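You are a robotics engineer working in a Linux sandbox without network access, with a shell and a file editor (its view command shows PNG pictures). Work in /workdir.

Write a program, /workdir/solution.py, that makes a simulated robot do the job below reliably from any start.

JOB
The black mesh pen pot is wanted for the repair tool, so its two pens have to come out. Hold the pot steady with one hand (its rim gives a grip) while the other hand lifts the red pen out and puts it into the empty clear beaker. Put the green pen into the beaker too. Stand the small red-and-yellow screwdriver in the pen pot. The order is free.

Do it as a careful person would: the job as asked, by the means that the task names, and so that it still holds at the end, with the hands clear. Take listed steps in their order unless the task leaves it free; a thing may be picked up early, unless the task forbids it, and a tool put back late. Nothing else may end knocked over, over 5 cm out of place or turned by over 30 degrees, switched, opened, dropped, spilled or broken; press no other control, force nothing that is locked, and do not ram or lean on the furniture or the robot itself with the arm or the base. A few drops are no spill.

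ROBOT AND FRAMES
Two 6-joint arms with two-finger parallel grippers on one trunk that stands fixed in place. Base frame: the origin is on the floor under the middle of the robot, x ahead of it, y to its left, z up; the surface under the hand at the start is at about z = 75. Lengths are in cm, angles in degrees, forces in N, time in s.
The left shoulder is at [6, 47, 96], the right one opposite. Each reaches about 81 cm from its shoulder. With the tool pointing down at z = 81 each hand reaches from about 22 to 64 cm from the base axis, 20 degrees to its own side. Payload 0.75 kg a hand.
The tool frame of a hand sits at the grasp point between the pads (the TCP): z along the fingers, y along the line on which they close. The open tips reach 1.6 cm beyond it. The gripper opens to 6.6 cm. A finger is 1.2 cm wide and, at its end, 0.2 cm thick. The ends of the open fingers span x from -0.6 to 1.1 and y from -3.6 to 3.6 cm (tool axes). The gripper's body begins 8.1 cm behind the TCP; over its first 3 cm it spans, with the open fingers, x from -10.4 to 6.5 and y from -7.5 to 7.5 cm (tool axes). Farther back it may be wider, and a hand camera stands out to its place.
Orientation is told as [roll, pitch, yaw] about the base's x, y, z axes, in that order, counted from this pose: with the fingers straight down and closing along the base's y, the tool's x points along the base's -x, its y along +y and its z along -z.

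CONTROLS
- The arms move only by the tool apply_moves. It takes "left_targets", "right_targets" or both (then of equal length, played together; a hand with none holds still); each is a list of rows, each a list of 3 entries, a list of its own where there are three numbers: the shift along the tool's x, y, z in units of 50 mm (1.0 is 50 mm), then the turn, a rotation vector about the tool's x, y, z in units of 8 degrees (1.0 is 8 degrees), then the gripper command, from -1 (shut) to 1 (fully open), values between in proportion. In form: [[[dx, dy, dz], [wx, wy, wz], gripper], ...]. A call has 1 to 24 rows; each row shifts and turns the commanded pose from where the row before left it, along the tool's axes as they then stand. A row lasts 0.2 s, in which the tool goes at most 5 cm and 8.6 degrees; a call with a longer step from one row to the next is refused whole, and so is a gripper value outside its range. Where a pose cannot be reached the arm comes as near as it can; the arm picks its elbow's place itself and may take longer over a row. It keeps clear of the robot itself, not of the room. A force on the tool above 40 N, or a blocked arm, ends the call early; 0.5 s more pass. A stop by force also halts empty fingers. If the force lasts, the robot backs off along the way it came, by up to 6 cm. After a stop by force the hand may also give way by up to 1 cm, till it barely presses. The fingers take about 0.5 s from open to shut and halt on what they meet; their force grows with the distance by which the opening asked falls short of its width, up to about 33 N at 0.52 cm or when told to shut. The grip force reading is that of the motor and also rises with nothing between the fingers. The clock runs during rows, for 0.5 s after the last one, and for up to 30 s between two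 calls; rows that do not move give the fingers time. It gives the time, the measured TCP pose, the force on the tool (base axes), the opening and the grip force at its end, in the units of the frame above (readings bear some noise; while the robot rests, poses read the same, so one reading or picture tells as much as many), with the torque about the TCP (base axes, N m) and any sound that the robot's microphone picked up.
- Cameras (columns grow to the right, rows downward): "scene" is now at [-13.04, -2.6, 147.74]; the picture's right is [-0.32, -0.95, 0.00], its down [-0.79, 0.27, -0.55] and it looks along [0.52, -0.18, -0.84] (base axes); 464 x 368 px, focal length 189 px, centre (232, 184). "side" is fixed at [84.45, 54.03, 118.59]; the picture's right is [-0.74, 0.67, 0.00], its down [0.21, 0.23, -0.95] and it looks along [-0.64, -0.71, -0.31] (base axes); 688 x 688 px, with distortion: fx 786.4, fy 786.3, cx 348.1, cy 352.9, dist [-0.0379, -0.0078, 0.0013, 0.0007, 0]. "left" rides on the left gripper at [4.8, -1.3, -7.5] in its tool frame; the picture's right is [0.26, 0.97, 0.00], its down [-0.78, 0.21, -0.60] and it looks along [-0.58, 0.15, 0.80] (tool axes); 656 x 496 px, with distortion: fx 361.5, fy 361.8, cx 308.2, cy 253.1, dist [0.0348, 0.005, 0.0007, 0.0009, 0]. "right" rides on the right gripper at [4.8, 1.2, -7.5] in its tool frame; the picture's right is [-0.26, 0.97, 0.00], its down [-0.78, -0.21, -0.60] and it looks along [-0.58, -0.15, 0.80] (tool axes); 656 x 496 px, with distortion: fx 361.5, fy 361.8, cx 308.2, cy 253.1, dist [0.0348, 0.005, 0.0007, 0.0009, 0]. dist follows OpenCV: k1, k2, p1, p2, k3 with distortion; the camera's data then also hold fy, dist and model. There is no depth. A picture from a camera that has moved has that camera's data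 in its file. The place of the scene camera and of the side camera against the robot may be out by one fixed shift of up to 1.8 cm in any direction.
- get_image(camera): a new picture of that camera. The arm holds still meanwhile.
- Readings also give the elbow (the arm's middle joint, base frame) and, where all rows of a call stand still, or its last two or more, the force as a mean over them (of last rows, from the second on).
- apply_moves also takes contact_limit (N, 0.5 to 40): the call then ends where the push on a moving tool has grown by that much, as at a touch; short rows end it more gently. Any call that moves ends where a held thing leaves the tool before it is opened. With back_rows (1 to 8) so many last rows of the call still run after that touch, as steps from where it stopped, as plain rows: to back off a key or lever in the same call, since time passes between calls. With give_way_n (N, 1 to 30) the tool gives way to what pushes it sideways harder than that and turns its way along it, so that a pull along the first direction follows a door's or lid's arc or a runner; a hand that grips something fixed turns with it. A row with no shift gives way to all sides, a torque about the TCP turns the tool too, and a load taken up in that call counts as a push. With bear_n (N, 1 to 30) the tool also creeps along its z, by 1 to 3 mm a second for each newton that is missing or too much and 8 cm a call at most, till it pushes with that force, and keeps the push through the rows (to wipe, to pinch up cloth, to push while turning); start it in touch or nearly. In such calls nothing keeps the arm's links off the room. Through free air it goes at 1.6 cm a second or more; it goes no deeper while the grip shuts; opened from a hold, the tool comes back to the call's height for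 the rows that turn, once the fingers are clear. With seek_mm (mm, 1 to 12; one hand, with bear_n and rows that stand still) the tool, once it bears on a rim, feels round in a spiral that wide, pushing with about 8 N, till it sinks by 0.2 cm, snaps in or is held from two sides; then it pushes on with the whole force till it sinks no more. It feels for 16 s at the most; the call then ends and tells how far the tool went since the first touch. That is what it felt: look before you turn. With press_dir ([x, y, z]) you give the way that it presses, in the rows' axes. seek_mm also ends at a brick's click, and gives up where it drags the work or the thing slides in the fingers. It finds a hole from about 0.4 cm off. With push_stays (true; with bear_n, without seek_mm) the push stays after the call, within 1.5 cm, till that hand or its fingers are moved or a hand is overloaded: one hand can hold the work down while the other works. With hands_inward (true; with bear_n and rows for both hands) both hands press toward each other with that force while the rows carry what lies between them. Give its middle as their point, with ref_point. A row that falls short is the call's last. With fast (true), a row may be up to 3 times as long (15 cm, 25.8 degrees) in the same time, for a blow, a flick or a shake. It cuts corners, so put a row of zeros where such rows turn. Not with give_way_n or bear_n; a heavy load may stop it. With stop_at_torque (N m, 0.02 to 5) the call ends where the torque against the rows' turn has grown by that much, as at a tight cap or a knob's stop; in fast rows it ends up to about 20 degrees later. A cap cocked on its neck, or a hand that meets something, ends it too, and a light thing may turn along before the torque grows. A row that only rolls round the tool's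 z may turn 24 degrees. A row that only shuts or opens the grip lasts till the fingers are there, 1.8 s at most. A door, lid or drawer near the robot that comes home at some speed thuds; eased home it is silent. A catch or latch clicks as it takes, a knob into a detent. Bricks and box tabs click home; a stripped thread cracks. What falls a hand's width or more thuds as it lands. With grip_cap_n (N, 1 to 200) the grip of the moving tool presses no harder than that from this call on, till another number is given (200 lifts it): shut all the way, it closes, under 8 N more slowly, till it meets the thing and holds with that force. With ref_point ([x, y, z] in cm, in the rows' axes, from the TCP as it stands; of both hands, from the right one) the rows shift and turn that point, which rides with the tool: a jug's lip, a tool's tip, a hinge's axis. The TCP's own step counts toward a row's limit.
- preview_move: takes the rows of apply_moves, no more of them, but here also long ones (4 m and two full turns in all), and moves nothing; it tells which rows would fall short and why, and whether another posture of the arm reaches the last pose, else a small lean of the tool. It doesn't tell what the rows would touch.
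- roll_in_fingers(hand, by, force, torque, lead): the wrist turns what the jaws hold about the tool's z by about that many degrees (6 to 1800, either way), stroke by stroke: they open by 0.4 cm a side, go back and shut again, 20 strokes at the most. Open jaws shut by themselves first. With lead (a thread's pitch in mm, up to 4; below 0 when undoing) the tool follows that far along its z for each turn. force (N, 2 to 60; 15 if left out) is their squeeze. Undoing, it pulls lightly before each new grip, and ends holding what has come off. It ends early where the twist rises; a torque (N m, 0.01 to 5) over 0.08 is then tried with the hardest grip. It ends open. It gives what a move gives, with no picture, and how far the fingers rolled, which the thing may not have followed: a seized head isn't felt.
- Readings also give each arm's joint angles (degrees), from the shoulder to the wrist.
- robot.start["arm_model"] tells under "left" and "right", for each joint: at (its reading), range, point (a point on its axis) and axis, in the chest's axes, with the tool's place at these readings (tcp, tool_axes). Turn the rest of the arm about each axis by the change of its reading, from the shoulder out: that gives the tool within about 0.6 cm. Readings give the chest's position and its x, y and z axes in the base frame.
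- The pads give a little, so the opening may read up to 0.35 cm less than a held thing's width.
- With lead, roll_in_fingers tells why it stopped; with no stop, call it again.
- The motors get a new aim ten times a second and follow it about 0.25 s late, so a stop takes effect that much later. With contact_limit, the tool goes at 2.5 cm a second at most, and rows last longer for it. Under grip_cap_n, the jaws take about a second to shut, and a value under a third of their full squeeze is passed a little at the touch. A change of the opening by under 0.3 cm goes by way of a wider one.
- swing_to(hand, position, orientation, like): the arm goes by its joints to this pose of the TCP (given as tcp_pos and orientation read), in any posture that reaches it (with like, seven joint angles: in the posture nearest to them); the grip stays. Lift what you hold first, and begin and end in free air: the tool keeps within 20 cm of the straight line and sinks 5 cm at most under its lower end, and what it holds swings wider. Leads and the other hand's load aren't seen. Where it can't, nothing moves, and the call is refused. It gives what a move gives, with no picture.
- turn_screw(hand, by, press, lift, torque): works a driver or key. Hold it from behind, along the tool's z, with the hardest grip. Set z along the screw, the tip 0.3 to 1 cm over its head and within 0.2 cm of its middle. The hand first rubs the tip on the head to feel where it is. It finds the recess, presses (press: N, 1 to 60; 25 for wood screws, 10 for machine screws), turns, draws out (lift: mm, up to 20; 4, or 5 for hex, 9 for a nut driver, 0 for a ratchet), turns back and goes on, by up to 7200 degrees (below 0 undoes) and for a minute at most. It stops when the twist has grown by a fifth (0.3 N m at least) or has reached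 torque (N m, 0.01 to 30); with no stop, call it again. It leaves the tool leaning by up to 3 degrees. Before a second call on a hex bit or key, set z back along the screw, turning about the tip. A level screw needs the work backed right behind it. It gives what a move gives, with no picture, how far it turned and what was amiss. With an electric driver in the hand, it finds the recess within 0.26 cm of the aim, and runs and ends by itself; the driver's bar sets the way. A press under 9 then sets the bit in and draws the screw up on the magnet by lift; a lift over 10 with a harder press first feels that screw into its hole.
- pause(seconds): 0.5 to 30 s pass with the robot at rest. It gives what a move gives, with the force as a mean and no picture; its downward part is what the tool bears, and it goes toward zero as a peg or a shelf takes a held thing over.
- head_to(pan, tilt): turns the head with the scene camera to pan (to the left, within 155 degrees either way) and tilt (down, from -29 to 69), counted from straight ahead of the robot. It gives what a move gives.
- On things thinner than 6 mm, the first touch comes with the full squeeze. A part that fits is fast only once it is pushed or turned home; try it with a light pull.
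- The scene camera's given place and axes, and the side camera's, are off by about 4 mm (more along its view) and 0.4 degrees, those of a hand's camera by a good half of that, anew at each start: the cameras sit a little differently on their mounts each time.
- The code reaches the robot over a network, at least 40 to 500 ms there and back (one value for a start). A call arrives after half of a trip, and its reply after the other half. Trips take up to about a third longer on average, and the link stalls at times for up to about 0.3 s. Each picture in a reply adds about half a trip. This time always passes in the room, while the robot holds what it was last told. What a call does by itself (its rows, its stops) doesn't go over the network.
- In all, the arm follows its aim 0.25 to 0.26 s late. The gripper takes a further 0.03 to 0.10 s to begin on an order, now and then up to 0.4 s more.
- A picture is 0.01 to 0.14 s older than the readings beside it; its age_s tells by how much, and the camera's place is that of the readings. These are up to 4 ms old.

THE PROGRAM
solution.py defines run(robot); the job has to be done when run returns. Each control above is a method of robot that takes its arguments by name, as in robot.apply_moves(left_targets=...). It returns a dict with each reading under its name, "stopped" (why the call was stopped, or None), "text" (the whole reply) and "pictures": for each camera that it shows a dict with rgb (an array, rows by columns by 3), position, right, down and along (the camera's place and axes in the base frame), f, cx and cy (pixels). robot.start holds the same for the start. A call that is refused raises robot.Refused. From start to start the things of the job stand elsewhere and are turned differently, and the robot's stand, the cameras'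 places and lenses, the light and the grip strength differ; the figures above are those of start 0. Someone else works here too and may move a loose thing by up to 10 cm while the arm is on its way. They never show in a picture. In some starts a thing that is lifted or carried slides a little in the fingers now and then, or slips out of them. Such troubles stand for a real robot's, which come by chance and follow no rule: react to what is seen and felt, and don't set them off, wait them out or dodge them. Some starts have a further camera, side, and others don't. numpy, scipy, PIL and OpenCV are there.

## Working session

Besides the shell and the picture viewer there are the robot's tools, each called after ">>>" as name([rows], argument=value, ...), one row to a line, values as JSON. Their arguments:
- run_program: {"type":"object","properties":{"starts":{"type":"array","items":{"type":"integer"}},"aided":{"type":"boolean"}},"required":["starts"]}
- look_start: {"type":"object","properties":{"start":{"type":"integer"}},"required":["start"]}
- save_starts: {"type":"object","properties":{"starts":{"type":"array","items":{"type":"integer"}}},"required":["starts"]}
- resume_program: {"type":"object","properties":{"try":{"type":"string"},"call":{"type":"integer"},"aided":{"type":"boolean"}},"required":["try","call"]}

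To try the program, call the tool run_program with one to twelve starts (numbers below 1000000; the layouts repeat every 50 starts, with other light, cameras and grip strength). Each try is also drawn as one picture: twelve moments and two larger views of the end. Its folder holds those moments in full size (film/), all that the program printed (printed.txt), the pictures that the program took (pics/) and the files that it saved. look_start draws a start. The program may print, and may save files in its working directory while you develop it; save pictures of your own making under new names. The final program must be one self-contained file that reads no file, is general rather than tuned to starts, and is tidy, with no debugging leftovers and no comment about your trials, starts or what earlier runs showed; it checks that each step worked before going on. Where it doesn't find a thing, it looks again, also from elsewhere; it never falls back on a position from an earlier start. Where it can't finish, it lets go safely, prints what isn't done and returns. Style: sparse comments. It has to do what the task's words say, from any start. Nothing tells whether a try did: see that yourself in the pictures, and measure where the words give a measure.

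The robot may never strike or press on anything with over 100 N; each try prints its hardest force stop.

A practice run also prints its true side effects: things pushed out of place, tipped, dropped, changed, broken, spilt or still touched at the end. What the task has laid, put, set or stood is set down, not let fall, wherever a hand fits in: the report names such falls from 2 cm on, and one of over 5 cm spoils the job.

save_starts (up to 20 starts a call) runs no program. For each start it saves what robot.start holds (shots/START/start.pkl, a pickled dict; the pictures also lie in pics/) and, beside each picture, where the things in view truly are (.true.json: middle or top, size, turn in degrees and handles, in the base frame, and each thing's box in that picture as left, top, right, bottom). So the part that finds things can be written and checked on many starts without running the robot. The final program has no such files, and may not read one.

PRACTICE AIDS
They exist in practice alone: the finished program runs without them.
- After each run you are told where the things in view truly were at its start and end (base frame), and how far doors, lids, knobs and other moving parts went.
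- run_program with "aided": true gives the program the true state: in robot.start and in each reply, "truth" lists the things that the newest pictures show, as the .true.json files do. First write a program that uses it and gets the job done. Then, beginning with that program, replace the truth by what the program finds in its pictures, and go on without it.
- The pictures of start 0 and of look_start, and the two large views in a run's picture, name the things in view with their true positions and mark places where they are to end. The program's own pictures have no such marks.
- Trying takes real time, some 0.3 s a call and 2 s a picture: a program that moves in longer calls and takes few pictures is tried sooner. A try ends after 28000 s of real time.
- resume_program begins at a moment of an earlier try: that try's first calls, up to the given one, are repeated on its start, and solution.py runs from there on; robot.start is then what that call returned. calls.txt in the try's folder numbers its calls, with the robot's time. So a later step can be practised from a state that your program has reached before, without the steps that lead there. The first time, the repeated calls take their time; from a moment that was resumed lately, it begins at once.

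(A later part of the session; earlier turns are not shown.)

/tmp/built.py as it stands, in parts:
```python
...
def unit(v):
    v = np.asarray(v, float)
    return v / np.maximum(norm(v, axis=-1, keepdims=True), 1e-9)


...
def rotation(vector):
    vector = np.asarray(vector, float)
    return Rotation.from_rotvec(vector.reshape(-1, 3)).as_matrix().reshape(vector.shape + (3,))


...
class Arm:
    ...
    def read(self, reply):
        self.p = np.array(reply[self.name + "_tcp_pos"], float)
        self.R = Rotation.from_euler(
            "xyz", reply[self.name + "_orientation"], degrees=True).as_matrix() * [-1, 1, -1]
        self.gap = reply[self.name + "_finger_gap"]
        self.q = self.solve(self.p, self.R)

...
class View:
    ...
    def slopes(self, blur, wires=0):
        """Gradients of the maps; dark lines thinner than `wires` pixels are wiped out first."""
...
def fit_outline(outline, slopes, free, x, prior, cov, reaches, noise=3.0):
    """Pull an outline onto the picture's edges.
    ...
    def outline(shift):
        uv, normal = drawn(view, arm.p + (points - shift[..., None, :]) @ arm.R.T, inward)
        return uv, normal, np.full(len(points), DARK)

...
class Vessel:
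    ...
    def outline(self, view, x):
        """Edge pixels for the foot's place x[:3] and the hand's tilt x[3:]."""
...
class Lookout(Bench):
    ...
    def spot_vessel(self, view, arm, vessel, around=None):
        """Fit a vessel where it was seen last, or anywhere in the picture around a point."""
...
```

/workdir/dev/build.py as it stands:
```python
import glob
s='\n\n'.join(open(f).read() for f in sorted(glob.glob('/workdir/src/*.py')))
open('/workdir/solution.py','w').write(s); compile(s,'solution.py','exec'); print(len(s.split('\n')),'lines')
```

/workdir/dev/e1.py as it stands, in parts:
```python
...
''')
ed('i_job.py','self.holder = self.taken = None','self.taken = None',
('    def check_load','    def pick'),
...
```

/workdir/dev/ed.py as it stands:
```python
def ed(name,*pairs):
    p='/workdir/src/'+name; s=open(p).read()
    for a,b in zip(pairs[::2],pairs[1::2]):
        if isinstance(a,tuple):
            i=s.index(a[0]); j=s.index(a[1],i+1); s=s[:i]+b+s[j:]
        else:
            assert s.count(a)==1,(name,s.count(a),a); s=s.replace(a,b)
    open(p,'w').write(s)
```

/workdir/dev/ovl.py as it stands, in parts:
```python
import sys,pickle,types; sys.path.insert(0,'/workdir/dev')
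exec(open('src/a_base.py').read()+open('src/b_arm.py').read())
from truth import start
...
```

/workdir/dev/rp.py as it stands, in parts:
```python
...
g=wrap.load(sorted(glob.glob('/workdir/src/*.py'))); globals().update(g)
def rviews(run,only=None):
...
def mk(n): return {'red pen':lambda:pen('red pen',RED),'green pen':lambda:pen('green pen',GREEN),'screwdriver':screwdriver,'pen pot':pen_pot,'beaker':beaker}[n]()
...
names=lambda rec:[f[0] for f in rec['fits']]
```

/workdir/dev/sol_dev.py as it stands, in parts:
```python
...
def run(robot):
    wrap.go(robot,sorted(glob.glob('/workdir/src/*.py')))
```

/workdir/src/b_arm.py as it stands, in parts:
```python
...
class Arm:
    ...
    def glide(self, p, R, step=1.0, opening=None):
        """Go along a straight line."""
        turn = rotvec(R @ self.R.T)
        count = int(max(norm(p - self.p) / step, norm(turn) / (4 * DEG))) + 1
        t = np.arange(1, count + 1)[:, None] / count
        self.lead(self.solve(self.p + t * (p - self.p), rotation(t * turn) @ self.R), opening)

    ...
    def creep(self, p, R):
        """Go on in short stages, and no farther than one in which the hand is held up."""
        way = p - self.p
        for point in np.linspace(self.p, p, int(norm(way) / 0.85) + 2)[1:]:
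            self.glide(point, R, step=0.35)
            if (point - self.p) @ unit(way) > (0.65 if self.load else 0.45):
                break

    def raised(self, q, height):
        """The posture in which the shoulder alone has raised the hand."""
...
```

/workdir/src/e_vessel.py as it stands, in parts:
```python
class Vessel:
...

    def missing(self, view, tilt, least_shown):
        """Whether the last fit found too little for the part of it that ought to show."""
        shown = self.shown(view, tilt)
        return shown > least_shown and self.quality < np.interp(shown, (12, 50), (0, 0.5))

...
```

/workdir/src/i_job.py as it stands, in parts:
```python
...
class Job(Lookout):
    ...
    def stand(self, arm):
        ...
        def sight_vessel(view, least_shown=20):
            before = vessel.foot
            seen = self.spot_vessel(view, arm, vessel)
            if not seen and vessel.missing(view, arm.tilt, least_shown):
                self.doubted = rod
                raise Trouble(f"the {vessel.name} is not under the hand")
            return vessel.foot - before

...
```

View /tmp/m.png

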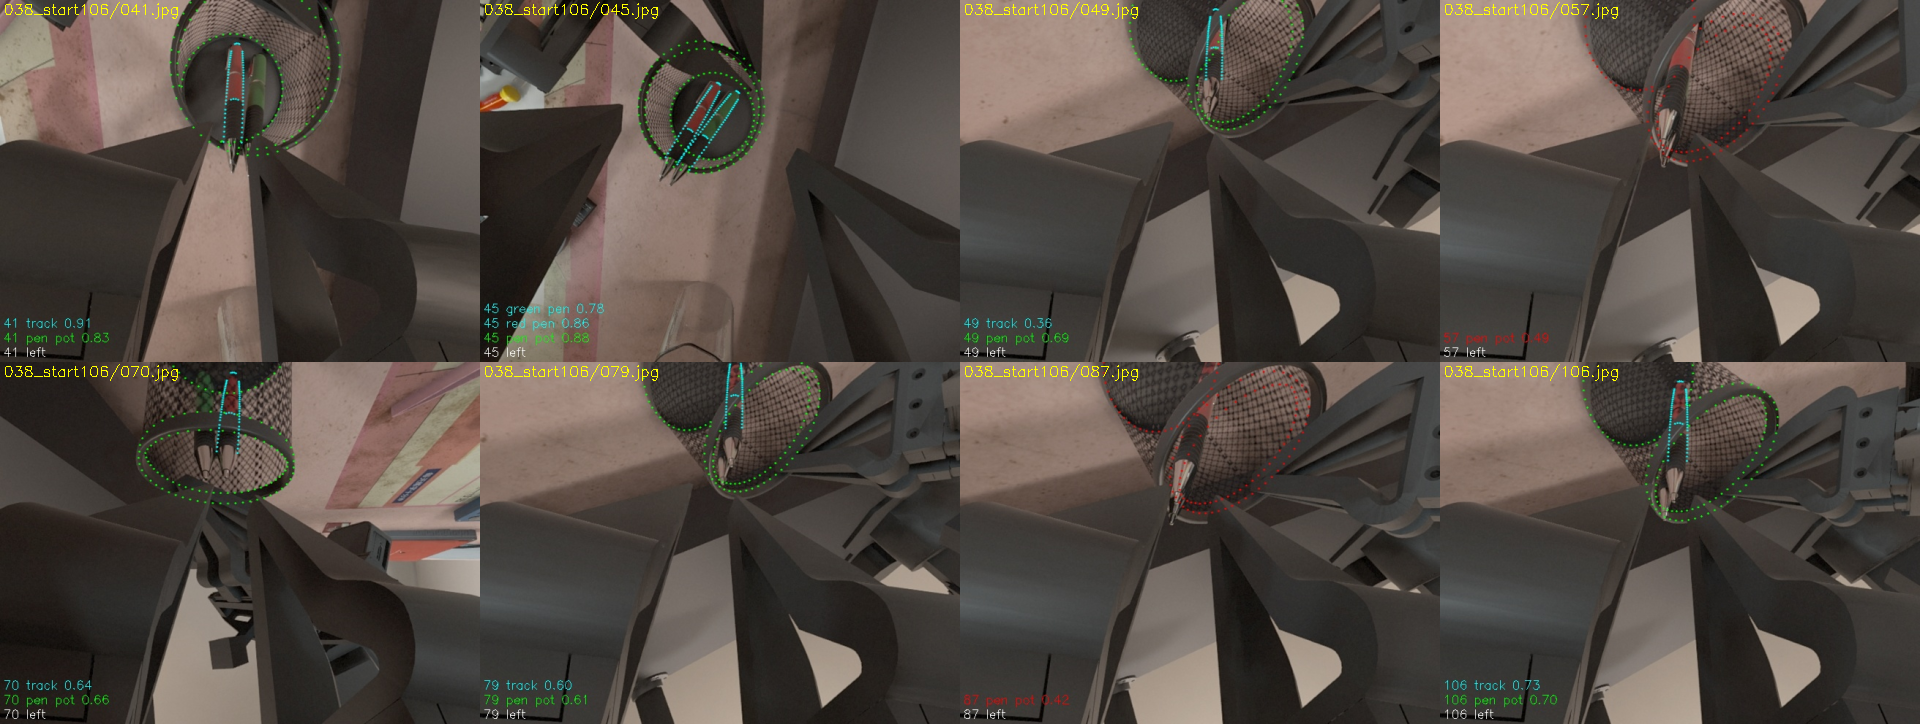

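```bash
cd /workdir; cat dev/rp.py; cat dev/lastlook.py | head -30; sed -n '/^def fit_outline/,/^def best_shift/p' src/d_view.py
```

```text
from data import *
g=wrap.load(sorted(glob.glob('/workdir/src/*.py'))); globals().update(g)
def rviews(run,only=None):
    run=run if '/' in run else '/workdir/runs/'+run
    st,log=pickle.load(open(run+'/log.pkl','rb')); V=pickle.load(open(run+'/views.pkl','rb')); rb=types.SimpleNamespace(start=st)
    pics=[o for n,k,o in log if n=='get_image']; files=[f for f in sorted(glob.glob(run+'/pics/*.png')) if '/000_' not in f]
    for rec,o,f in zip(V,pics,files):
        if only and not only(rec): continue
        A={h:Arm(rb,h) for h in('left','right')}
        for h in A:
            vars(A[h]).update(rec['arms'][h]); l=A[h].load
            if l: A[h].load=mk(l[0]); A[h].load.foot,A[h].load.axis=l[1:]
        h=rec['arm']; pic=dict(o['pictures'][h]); pic['rgb']=cv2.imread(f)[...,::-1].copy()
        v=View(pic,A[h],A['left' if h=='right' else 'right']); v.rec=rec; v.arm=A[h]; v.n=rec['n']; v.truth=o.get('truth'); v.run=run.split('/')[-1]
        yield v
def mk(n): return {'red pen':lambda:pen('red pen',RED),'green pen':lambda:pen('green pen',GREEN),'screwdriver':screwdriver,'pen pot':pen_pot,'beaker':beaker}[n]()
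def vessel_of(v):
    f=[f for f in v.rec['fits'] if f[0] in('pen pot','beaker')][-1]; ve=mk(f[0]); ve.foot=f[1][:3]; return ve,f[1][3:]
names=lambda rec:[f[0] for f in rec['fits']]
import glob,sys,re
for f in sorted(sum([glob.glob('/workdir/runs/%s_start*/trace.txt'%a) for a in sys.argv[1:]],[])):
    L=open(f).read().split('\n'); on=False; out=[]
    for l in L:
        if ' stand ' in l: st=True; on=False
        elif re.search(r' (pick|hold_pot|look_into|release_pot)',l): st=on=False
        if 'close_in' in l and st: on=True; out.append('|')
        m=re.search(r'(beaker|pen pot)  q \[(.*?)\] of (\d+) .* d \[(.*?)\]',l)
        if on and m: out.append('%s%s/%s(%.1f)'%(m[1][0],m[2].strip()[1:],m[3],sum(float(x)**2 for x in m[4].split())**.5))
        if on and 'Setback' in l: out.append('!')
    print(f[14:-10],*out)
def fit_outline(outline, slopes, free, x, prior, cov, reaches, noise=3.0):
    """Pull an outline onto the picture's edges.

    outline(x) gives pixels, their inward normals and the map that rises inward at each.
    Returns the parameters, their covariance, and the numbers of matched and visible points.
    """
    stiffness, x = np.linalg.inv(cov), np.array(x, float)
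    for reach in reaches:
        uv, normal, channel = outline(x)
        offsets = np.arange(-reach - 0.5, reach + 0.6, 0.25)
        probes = uv[:, None] + offsets[:, None] * normal[:, None]
        rise = np.zeros(probes.shape[:2])
        for c in set(channel) - {HIDDEN}:
            pick = channel == c
            slope = sample(slopes[c], probes[pick])
            across = dot(slope, normal[pick, None, ::-1] * [1, -1])
            rise[pick] = dot(slope, normal[pick, None]) - 0.7 * abs(across)
        best = np.argmax(rise * np.exp(-0.5 * (offsets / reach) ** 2), axis=1)
        strength = np.clip(rise[np.arange(len(uv)), best] / 0.04 - 0.25, 0, 1)
        edge = uv + offsets[best, None] * normal
        visible = (np.minimum(sample(free, edge), sample(free, uv)) > 0.99) & (channel != HIDDEN)
        J = np.stack([dot(outline(x + 1e-4 * e)[0] - uv, normal) / 1e-4 for e in np.eye(len(x))], 1)
        miss = offsets[best]
        for _ in range(3):
            weight = visible * strength / (1 + (2.5 * miss / reach) ** 2) / noise ** 2
            H = J.T @ (J * weight[:, None]) + stiffness
            step = np.linalg.solve(H, J.T @ (weight * offsets[best]) + stiffness @ (prior - x))
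            miss = offsets[best] - J @ step
        x += step
    matched = visible * strength * (abs(miss) < 0.6 * reaches[-1])
    return x, np.linalg.inv(H), matched.sum(), visible.sum()


def best_shift(field, uv, normal, reach):
```

```bash
cd /workdir/dev; cat > t_lean.py <<'E'
from rp import *
import sys
V=g['Vessel']
class LV:
    def __init__(s,v,T,c): s.v,s.T,s.c=v,T,c
    def true_eye(s,t): return s.c+(s.v.true_eye(t)-s.c)@s.T
    def pixels(s,P,t): return s.v.pixels(s.c+(P-s.c)@s.T.T,t)
def one(run):
    out=[]
    held=lambda r:'pen pot' in names(r) and (o:=r['arms']['left' if r['arm']=='right' else 'right'])['gap']<1.2 and not o['load']
    for v in rviews(run,held):
        f=[f for f in v.rec['fits'] if f[0]=='pen pot'][0]; ve=mk('pen pot')
        ol=lambda x:ve.outline(LV(v,rotation(np.r_[x[6:],0]),x[:3]+9.5*UP),x[:6])
        prior=np.r_[f[1][:2],75.2,0,0,0,0,0]; cov=np.diag([1,1,.5]+[2.3*DEG]*3+[5*DEG]*2)**2
        scale=v.scale(prior[:3]+9.8*UP); grain=np.clip(scale/18,.6,1.5); sl=v.slopes(1,ve.wires*scale)
        fits=[fit_outline(ol,sl,v.free,np.r_[f[1],a*DEG,b*DEG],prior,cov,grain*np.array([9,7,5,3.5,2.5,2.5])) for a in(-5,0,5) for b in(-5,0,5)]
        x,c,m,vis=max(fits,key=lambda f:f[2])
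        out.append((v.n,f[3],m/max(vis,50),*np.degrees(x[6:]),*np.degrees(x[3:5]),*np.degrees(f[1][3:5])))
    o=np.array(out)
    if len(o)==0: return ''
    s='%s n%d q %.2f->%.2f min %.2f->%.2f lean %s'%(run[-12:],len(o),o[:,1].mean(),o[:,2].mean(),o[:,1].min(),o[:,2].min(),np.median(o[:,3:5],0).round(1))
    if run.endswith('038_start106'): s+='\n'+'\n'.join(str(r.round(2)) for r in o if r[0] in(32,34,41,45,49,57,70,79,87,106))
    return s
if __name__=='__main__':
    np.set_printoptions(suppress=True,linewidth=200)
    from multiprocessing import Pool
    with Pool(2) as p:
        for s in p.map(one,sorted(glob.glob('/workdir/runs/03[08]_*'))): print(s)
E
time python t_lean.py
```

```text
/030_start31 n9 q 0.85->0.84 min 0.74->0.73 lean [-2.4  0.8]
/030_start56 n11 q 0.87->0.88 min 0.78->0.77 lean [-0.   2.9]
/030_start71 n8 q 0.85->0.85 min 0.77->0.77 lean [0.4 1.5]
/030_start77 n19 q 0.84->0.85 min 0.61->0.67 lean [-0.3  0.1]
/030_start79 n9 q 0.77->0.80 min 0.68->0.70 lean [-1.7  0. ]
/030_start80 n8 q 0.78->0.79 min 0.72->0.71 lean [0.1 1.4]
038_start104 n16 q 0.89->0.89 min 0.77->0.78 lean [-0.9  1.5]
038_start106 n32 q 0.73->0.74 min 0.42->0.39 lean [0.2 3.2]
[32.    0.84  0.84 -0.21  3.18  0.14 -0.99  0.36 -4.  ]
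[34.    0.88  0.87 -0.43  3.02  1.   -1.09  1.44 -4.11]
[41.    0.83  0.89 -0.23  3.1   1.04 -1.21  1.29 -4.32]
[45.    0.88  0.88  0.17  3.44  0.23 -1.01  0.21 -4.36]
[49.    0.69  0.69 -1.55  4.75 -0.9  -1.02 -1.08 -3.96]
[57.    0.49  0.39  1.72 -3.35 -0.88  0.82 -1.23 -0.12]
[70.    0.66  0.65 -1.97  1.44  1.38 -0.67  1.55 -4.67]
[79.    0.61  0.61  1.58  3.11 -0.4  -0.83 -1.2  -4.21]
[87.    0.42  0.45  4.28  0.5  -1.22 -0.1  -3.95 -2.25]
[106.     0.7    0.77   1.26   3.43   1.72  -1.55   0.67  -4.28]
038_start107 n7 q 0.83->0.83 min 0.74->0.73 lean [1.  0.4]
038_start108 n7 q 0.75->0.78 min 0.70->0.69 lean [-3.3  1. ]
038_start113 n7 q 0.84->0.84 min 0.69->0.73 lean [0.4 0.6]
038_start114 n24 q 0.82->0.82 min 0.52->0.52 lean [-1.  -1.1]
real	0m24.033s
user	0m44.699s
sys	0m0.377s
```

```bash
cd /workdir/dev; python - <<'E'
from ed import ed
ed('b_arm.py','''            self.glide(point, R, step=0.35)
            if (point - self.p) @ unit(way) > (0.65 if self.load else 0.45):
                break
''','''            self.glide(point, R, step=0.35)
            if (point - self.p) @ unit(way) > (0.65 if self.load else 0.45) + allowance:
                break
            allowance = 0
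''','''        way = p - self.p
        for point''','''        # In the first stage, joints that reverse take up their play.
        way, allowance = p - self.p, 0.25
        for point''')
ed('e_vessel.py','def missing(self, view, tilt, least_shown):','def missing(self, view, tilt, least_shown, wanted=0.5):','(12, 50), (0, 0.5))','(12, 50), (0, wanted))')
ed('i_job.py','''            before = vessel.foot
            seen = self.spot_vessel(view, arm, vessel)
            if not seen and vessel.missing(view, arm.tilt, least_shown):''','''            before, wanted = vessel.foot, 0.38 if self.doubted is rod else 0.5
            seen = self.spot_vessel(view, arm, vessel)
            if not seen and vessel.missing(view, arm.tilt, least_shown, wanted):''')
E
cd ..; python dev/lastlook.py 029 038 | cut -c1-260; grep -h -B1 'in the way' runs/0{27,30,32,38}_*/trace.txt | grep glide | cut -c1-90; sed -i 's/\.py.)))/.py'"'"')),True)/' solution.py; cat solution.py
```

```text
029_start24 | b.21/33(1.3) b.19/91(0.8) ! | b.17/29(1.4) b.62/78(1.5) | p.15/59(0.5) ! | p.56/53(0.6) p.46/64(0.4) ! | p.41/45(1.2) ! | p.59/58(1.0) p.55/67(0.4) p.64/63(0.5) p.62/63(0.4) p.38/29(0.5)
029_start26 | b.32/35(1.1) b.19/70(0.2) ! | b.4/33(0.1) b.76/58(0.3) | b.79/70(0.2) b.79/94(0.3) | p.4/74(1.0) ! | p.85/67(0.4) p.84/69(0.6) p.86/67(0.4) p.6/34(0.9)
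029_start29 | b.17/36(1.4) b.53/67(1.7) | b.83/62(0.3) b.68/64(0.4) | p.31/60(0.9) ! | p.26/54(0.3) ! | p.45/53(0.7) ! | p.7/61(1.3) p.78/63(0.4) p.79/67(0.2) p.58/35(0.3)
029_start30 | b.32/29(0.6) b.75/75(1.3) | b.65/58(0.2) b.74/80(0.6) | p.19/57(0.2) ! | p.79/62(0.4) p.79/62(0.3) p.56/28(1.0)
038_start104 | b.88/81(0.2) b.85/66(0.1) | b.84/91(0.1) b.66/85(0.2) | p./0(0.0) p.49/55(0.1) ! | p./0(0.0) p.48/52(0.9) ! | p./0(0.0) p.51/58(1.1)
038_start106 | b.63/76(0.3) b.66/83(0.3) | b.79/60(0.2) b.81/76(0.2) | p.92/60(0.2) p.66/36(0.8)
038_start107 | b.34/23(0.1) b./0(0.0) b.6/56(0.4) | b.42/35(0.2) b.69/66(0.3) | p./0(0.0) p.69/58(0.7)
038_start108 | b.9/61(0.1) b.73/96(0.4) | b.7/44(0.1) b.69/96(0.3) | p./0(0.0) p.63/59(0.4)
038_start113 | b.1/20(0.5) b.71/79(0.1) | b.66/48(0.1) b.73/91(0.3) | p./0(0.0) p.58/58(0.4)
038_start114 | b.72/52(0.2) b.82/73(0.3) | b.73/61(0.2) b.79/74(0.1) | p.9/60(0.7) p.92/63(0.1) p.53/31(0.2)
43       glide left [ 29.46 -11.88  87.95] err [-0.06 -0.12  0.5 ] F [4.2, -6.7, 8.8] gap 
74       glide left [28.19 -9.5  89.42] err [ 0.02 -0.2   0.81] F [-9.7, 18.1, 14.5] gap 1
42       glide left [ 29.26 -11.46  89.18] err [ 0.06 -0.02  0.48] F [2.6, -3.2, 5.8] gap 
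73       glide left [ 29.57 -11.63  88.96] err [-0.01 -0.17  0.53] F [-8.4, 16.1, 5.2] gap
66       glide right [ 29.29 -22.33  87.32] err [0.02 0.17 0.48] F [-1.0, -3.3, 16.4] gap 
116       glide right [ 29.76 -21.95  86.25] err [0.37 0.25 0.75] F [5.6, -0.1, 22.3] gap 
import sys,glob; sys.path.insert(0,'/workdir/dev')
import wrap
def run(robot):
    wrap.go(robot,sorted(glob.glob('/workdir/src/*.py')),True)
```

>>> run_program(starts=[74,129,120], aided=true)

```text
start 74: the program ran to its end; ended at 493 s after 222 calls; force stops 0; side effects: none; picture: runs/039_start74/film.png
truly, at the start (base frame, cm): pen pot middle [24.6, -8.4, 79.9], turned -53.0 degrees; pen middle [24.4, -9.5, 81.4], turned -52.0 degrees; beaker top [30.4, 9.6, 75.4], turned 48.0 degrees; pen middle [25.8, -8.4, 81.4], turned -56.0 degrees; red screwdriver middle [58.1, -12.2, 75.7], turned -151.0 degrees; pen pot top [24.6, -8.4, 75.4], turned -53.0 degrees; lab beaker middle [30.3, 9.5, 79.7], turned 48.0 degrees; thumb stick middle [47.6, -2.0, 78.2], turned to -0.0 degrees (shut 0.0, open 20.0); ribbon cable middle [50.4, -4.3, 77.7], turned to 0.1 degrees (shut 0.0, open 50.0); thumb stick middle [53.7, 1.1, 78.3], turned to -0.0 degrees (shut 0.0, open 20.0); worn battery pack middle [46.8, -4.4, 75.3], turned -34.0 degrees; opened gamepad middle [51.6, -1.7, 76.6], turned -90.0 degrees; ribbon loop middle [52.1, -5.3, 78.1], turned to -0.0 degrees (shut 0.0, open 50.0); flex tail middle [57.3, -2.4, 78.4], turned to -0.0 degrees (shut 0.0, open 50.0); flex contact pad middle [54.6, -7.7, 78.3], turned to 1.5 degrees (shut 0.0, open 50.0); key board middle [55.6, -4.1, 77.2], turned -90.0 degrees
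truly, at the end (base frame, cm): pen pot middle [24.7, -8.2, 79.9], turned -54.0 degrees; pen middle [29.7, 9.1, 81.4], turned -123.0 degrees; beaker top [30.6, 9.7, 75.4], turned 48.0 degrees; pen middle [30.6, 8.7, 81.6], turned -126.0 degrees; red screwdriver middle [25.0, -8.8, 79.9], turned 99.0 degrees; pen pot top [24.7, -8.2, 75.4], turned -54.0 degrees; cordless soldering iron middle [47.8, 41.7, 76.2], turned -90.0 degrees; soldering tray middle [51.5, 41.0, 75.7], turned -90.0 degrees; tweezer leg middle [47.8, -21.1, 75.5], turned to -0.0 degrees (shut 0.0, open 4.0); pair of tweezers middle [48.2, -19.9, 75.5], turned -134.0 degrees; green circuit board middle [54.2, 36.0, 75.6], turned -90.0 degrees; swivel cap middle [24.6, -5.4, 84.7], turned to -3.4 degrees (shut 0.0, open 360.0); inner frame middle [54.3, -19.3, 75.7], turned -123.0 degrees; lab beaker middle [30.4, 9.6, 79.7], turned 48.0 degrees; red circuit board middle [46.5, -57.0, 75.3], turned -90.0 degrees
truly, parts that move: thumb stick turns from 0 (shut) to 20 (open) degrees: -0 at the start, -0 to -0 on the way, -0 at the end; ribbon cable turns from 0 (shut) to 50 (open) degrees: 0.1 at the start, 0.1 to 0.1 on the way, 0.1 at the end; thumb stick turns from 0 (shut) to 20 (open) degrees: -0 at the start, -0 to -0 on the way, -0 at the end; ribbon loop turns from 0 (shut) to 50 (open) degrees: -0 at the start, -0 to -0 on the way, -0 at the end; flex tail turns from 0 (shut) to 50 (open) degrees: -0 at the start, -0 to -0 on the way, -0 at the end; flex contact pad turns from 0 (shut) to 50 (open) degrees: 1.5 at the start, 1.5 to 1.5 on the way, 1.5 at the end; tweezer leg turns from 0 (shut) to 4 (open) degrees: -0 at the start, -0 to -0 on the way, -0 at the end; swivel cap turns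 from 0 (shut) to 360 (open) degrees: -0 at the start, -4.4 to -0 on the way, -3.4 at the end
12 SHIFT pen pot [-1.7 -3.5]
17 Setback: the pot's rim is not in sight.
28 Setback: the pot has moved.
60 SHIFT beaker [-4.9  2.5]
103 Setback: something is in the way of the right hand.
151 SHIFT screwdriver [1.1 7.7]
153 Setback: the screwdriver is not where it was.
193 SHIFT pen pot [-0.7 -4.3]
198 Setback: the pen pot is not under the hand.
222 Done: both pens are in the beaker and the screwdriver stands in the pen pot.

start 129: the program ran to its end; ended at 608 s after 266 calls; force stops 0; side effects: none; picture: runs/039_start129/film.png
truly, at the start (base frame, cm): pen pot middle [25.5, -6.2, 79.9], turned -7.0 degrees; pen middle [26.1, -7.1, 81.4], turned -6.0 degrees; beaker top [38.2, -5.4, 75.4], turned 85.0 degrees; pen middle [26.3, -5.3, 81.4], turned -10.0 degrees; red screwdriver middle [58.1, -17.2, 75.7], turned -151.0 degrees; lab beaker middle [38.2, -5.6, 79.7], turned 85.0 degrees; thumb stick middle [47.6, -7.0, 78.2], turned to -0.0 degrees (shut 0.0, open 20.0); pair of tweezers middle [48.2, -24.9, 75.5], turned -134.0 degrees; tweezer leg middle [47.8, -26.1, 75.5], turned to -0.0 degrees (shut 0.0, open 4.0); ribbon cable middle [50.4, -9.3, 77.7], turned to 0.1 degrees (shut 0.0, open 50.0); worn battery pack middle [46.8, -9.4, 75.3], turned -34.0 degrees; thumb stick middle [53.7, -3.9, 78.3], turned to -0.0 degrees (shut 0.0, open 20.0); opened gamepad middle [51.6, -6.7, 76.6], turned -90.0 degrees; ribbon loop middle [52.1, -10.3, 78.1], turned to -0.0 degrees (shut 0.0, open 50.0); swivel cap middle [52.9, -20.1, 75.8], turned to -0.0 degrees (shut 0.0, open 360.0); inner frame middle [54.3, -24.3, 75.7], turned -123.0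 degrees
truly, at the end (base frame, cm): pen pot middle [26.3, -6.1, 79.9], turned 1.0 degrees; pen middle [38.9, -4.5, 81.6], turned 11.0 degrees; beaker top [38.2, -5.4, 75.4], turned 85.0 degrees; pen middle [38.4, -6.5, 81.4], turned -106.0 degrees; red screwdriver middle [26.1, -5.3, 80.3], turned 130.0 degrees; pen pot top [26.3, -6.1, 75.4], turned 1.0 degrees; iron's power key middle [47.8, 36.6, 77.2], slid to -0.0 (shut 0.0, open 0.2); cordless soldering iron middle [47.8, 36.7, 76.2], turned -90.0 degrees; pair of tweezers middle [48.2, -24.9, 75.5], turned -134.0 degrees; tweezer leg middle [47.8, -26.1, 75.5], turned to -0.0 degrees (shut 0.0, open 4.0); soldering tray middle [51.5, 36.0, 75.7], turned -90.0 degrees; green circuit board middle [54.2, 31.0, 75.6], turned -90.0 degrees; inner frame middle [54.3, -24.3, 75.7], turned -123.0 degrees; kitchen scale tare button middle [47.4, 56.5, 76.9], slid to -0.0 (shut 0.0, open 0.2); swivel cap middle [24.4, -3.3, 85.6], turned to 0.0 degrees (shut 0.0, open 360.0); flex contact pad middle [54.6, -12.7, 78.3], turned to 1.5 degrees (shut 0.0, open 50.0)
truly, parts that move: thumb stick turns from 0 (shut) to 20 (open) degrees: -0 at the start, -0 to -0 on the way, -0 at the end; tweezer leg turns from 0 (shut) to 4 (open) degrees: -0 at the start, -0 to -0 on the way, -0 at the end; ribbon cable turns from 0 (shut) to 50 (open) degrees: 0.1 at the start, 0.1 to 0.1 on the way, 0.1 at the end; thumb stick turns from 0 (shut) to 20 (open) degrees: -0 at the start, -0 to -0 on the way, -0 at the end; ribbon loop turns from 0 (shut) to 50 (open) degrees: -0 at the start, -0 to -0 on the way, -0 at the end; swivel cap turns from 0 (shut) to 360 (open) degrees: -0 at the start, -0.1 to -0 on the way, 0 at the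 end; flex tail turns from 0 (shut) to 50 (open) degrees: -0 at the start, -0 to -0 on the way, -0 at the end; flex contact pad turns from 0 (shut) to 50 (open) degrees: 1.5 at the start, 1.5 to 1.5 on the way, 1.5 at the end
16 SHIFT pen pot [-1.1 -4.2]
21 Setback: the pot's rim is not in sight.
30 Setback: the pot has moved.
66 Setback: the fingers missed the red pen.
106 Setback: the green pen came along with the red pen.
127 SHIFT beaker [-2.6  4.5]
131 Setback: the beaker is not under the hand.
198 SHIFT screwdriver [-2.1 -6.2]
200 Setback: the screwdriver is not where it was.
236 SHIFT pen pot [-2.   9.2]
241 Setback: the pen pot is not under the hand.
266 Done: both pens are in the beaker and the screwdriver stands in the pen pot.

start 120: the program ran to its end; ended at 473 s after 223 calls; force stops 0; side effects: none; picture: runs/039_start120/film.png
truly, at the start (base frame, cm): pen pot middle [27.8, -17.6, 79.9], turned -67.0 degrees; pen middle [27.3, -18.6, 81.4], turned -67.0 degrees; beaker top [22.5, 10.1, 75.4], turned -100.0 degrees; pen middle [29.0, -17.9, 81.4], turned -70.0 degrees; red screwdriver middle [53.1, -12.2, 75.7], turned -151.0 degrees; pen pot top [27.8, -17.6, 75.4], turned -67.0 degrees; lab beaker middle [22.5, 10.3, 79.7], turned -100.0 degrees; thumb stick middle [42.6, -2.0, 78.2], turned to -0.0 degrees (shut 0.0, open 20.0); ribbon cable middle [45.4, -4.3, 77.7], turned to 0.1 degrees (shut 0.0, open 50.0); worn battery pack middle [41.8, -4.4, 75.3], turned -34.0 degrees; ribbon loop middle [47.1, -5.3, 78.1], turned to -0.0 degrees (shut 0.0, open 50.0); thumb stick middle [48.7, 1.1, 78.3], turned to -0.0 degrees (shut 0.0, open 20.0); opened gamepad middle [46.6, -1.7, 76.6], turned -90.0 degrees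; flex contact pad middle [49.6, -7.7, 78.3], turned to 1.5 degrees (shut 0.0, open 50.0); flex tail middle [52.3, -2.4, 78.4], turned to -0.0 degrees (shut 0.0, open 50.0); key board middle [50.6, -4.1, 77.2], turned -90.0 degrees
truly, at the end (base frame, cm): pen pot middle [28.3, -17.7, 79.9], turned -63.0 degrees; pen middle [22.8, 9.1, 81.5], turned -40.0 degrees; beaker top [22.5, 10.1, 75.4], turned -100.0 degrees; pen middle [24.2, 9.7, 82.1], turned -52.0 degrees; red screwdriver middle [27.5, -17.8, 80.3], turned 155.0 degrees; pen pot top [28.3, -17.7, 75.4], turned -63.0 degrees; swivel cap middle [25.1, -16.7, 85.6], turned to 19.7 degrees (shut 0.0, open 360.0); iron's power key middle [42.8, 41.6, 77.2], slid to -0.0 (shut 0.0, open 0.2); cordless soldering iron middle [42.8, 41.7, 76.2], turned -90.0 degrees; soldering tray middle [46.5, 41.0, 75.7], turned -90.0 degrees; green circuit board middle [49.2, 36.0, 75.6], turned -90.0 degrees; tweezer leg middle [42.8, -21.1, 75.5], turned to -0.0 degrees (shut 0.0, open 4.0); pair of tweezers middle [43.2, -19.9, 75.5], turned -134.0 degrees; inner frame middle [49.3, -19.3, 75.7], turned -123.0 degrees; test key middle [58.7, -47.4, 76.8], slid to -0.0 (shut 0.0, open 0.2); blue circuit board middle [58.5, 39.0, 75.3], turned -90.0 degrees
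truly, parts that move: thumb stick turns from 0 (shut) to 20 (open) degrees: -0 at the start, -0 to -0 on the way, -0 at the end; ribbon cable turns from 0 (shut) to 50 (open) degrees: 0.1 at the start, 0.1 to 0.1 on the way, 0.1 at the end; ribbon loop turns from 0 (shut) to 50 (open) degrees: -0 at the start, -0 to -0 on the way, -0 at the end; thumb stick turns from 0 (shut) to 20 (open) degrees: -0 at the start, -0 to -0 on the way, -0 at the end; flex contact pad turns from 0 (shut) to 50 (open) degrees: 1.5 at the start, 1.5 to 1.5 on the way, 1.5 at the end; flex tail turns from 0 (shut) to 50 (open) degrees: -0 at the start, -0 to -0 on the way, -0 at the end; tweezer leg turns from 0 (shut) to 4 (open) degrees: -0 at the start, -0 to -0 on the way, -0 at the end; iron's power key slides from 0 (shut) to 2 (open) mm: -0 at the start, -0 to -0 on the way, -0 at the end
16 SHIFT pen pot [ 0.3 -7.7]
21 Setback: the pot's rim is not in sight.
31 Setback: the pot has moved.
65 Setback: something is in the way of the right hand.
80 Setback: the fingers missed the red pen.
99 SHIFT beaker [2.5 2.7]
103 Setback: the beaker is not under the hand.
172 SHIFT screwdriver [ 3.6 -2. ]
174 Setback: the target has moved.
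192 SHIFT pen pot [0.3 5.7]
200 Setback: the pen pot is not under the hand.
223 Done: both pens are in the beaker and the screwdriver stands in the pen pot.
```

```bash
cd /workdir; python dev/build.py; wc -l solution.py; awk 'length>100' solution.py; python -m pyflakes solution.py 2>&1 | head; python -c "import ast;ast.parse(open('solution.py').read())"; grep -nE 'open\(|pickle|truth|imwrite|sys\.|say\(|print\(' solution.py; grep -nE '^\s*#' solution.py | cut -c1-110; md5sum solution.py; cp solution.py dev/final_a.py
```

```text
1554 lines
1553 solution.py
python3.13: No module named pyflakes
1524:            print(f"Setback: {trouble}.")
1547:            print(f"Not done: the {rod.name} is not in the {self.goals[rod].name}.")
1549:            print("Done: both pens are in the beaker and the screwdriver stands in the pen pot.")
19:# Tall things stand along the back of the bench and in its far left corner.
101:# ---------------------------------------------------------------- arms
103:# Spheres (x, y, z, radius) in the tool frame: camera housing, hand camera, wrist and rail.
115:# How far friction lets each joint trail its command, and what each cm of outreach adds.
250:            # Near full stretch, the joints' friction reads as a large force.
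271:        # In the first stage, joints that reverse take up their play.
292:# ---------------------------------------------------------------- pictures
298:# Edges of one finger in the tool frame, y counted from its pad at the tip.
780:# ---------------------------------------------------------------- planning
783:# The fingertips meet the table when they seem this far above a lying rod's underside.
785:# By the pivot in degrees: a cost for how badly the hand's camera sees a held rod and its goal.
1006:                # A finger that comes down along a neighbour just wedges it aside.
1014:        # At these pivots the rod shows only between the fingers, which have to open for a look.
1078:# ---------------------------------------------------------------- looking
1082:# Where the hand cameras are aimed in a search of the bench.
1221:                    # A fit that leans another way than before is doubted till it is seen twice.
1252:# ---------------------------------------------------------------- the job
1255:# The screwdriver lies among small parts on a loose sheet, which the fingertips keep clear of.
1461:            # Little of the vessel shows from here, so a second doubt is left to the closer look.
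89da1e600ccad16895314aa9cca6ee55  solution.py
```

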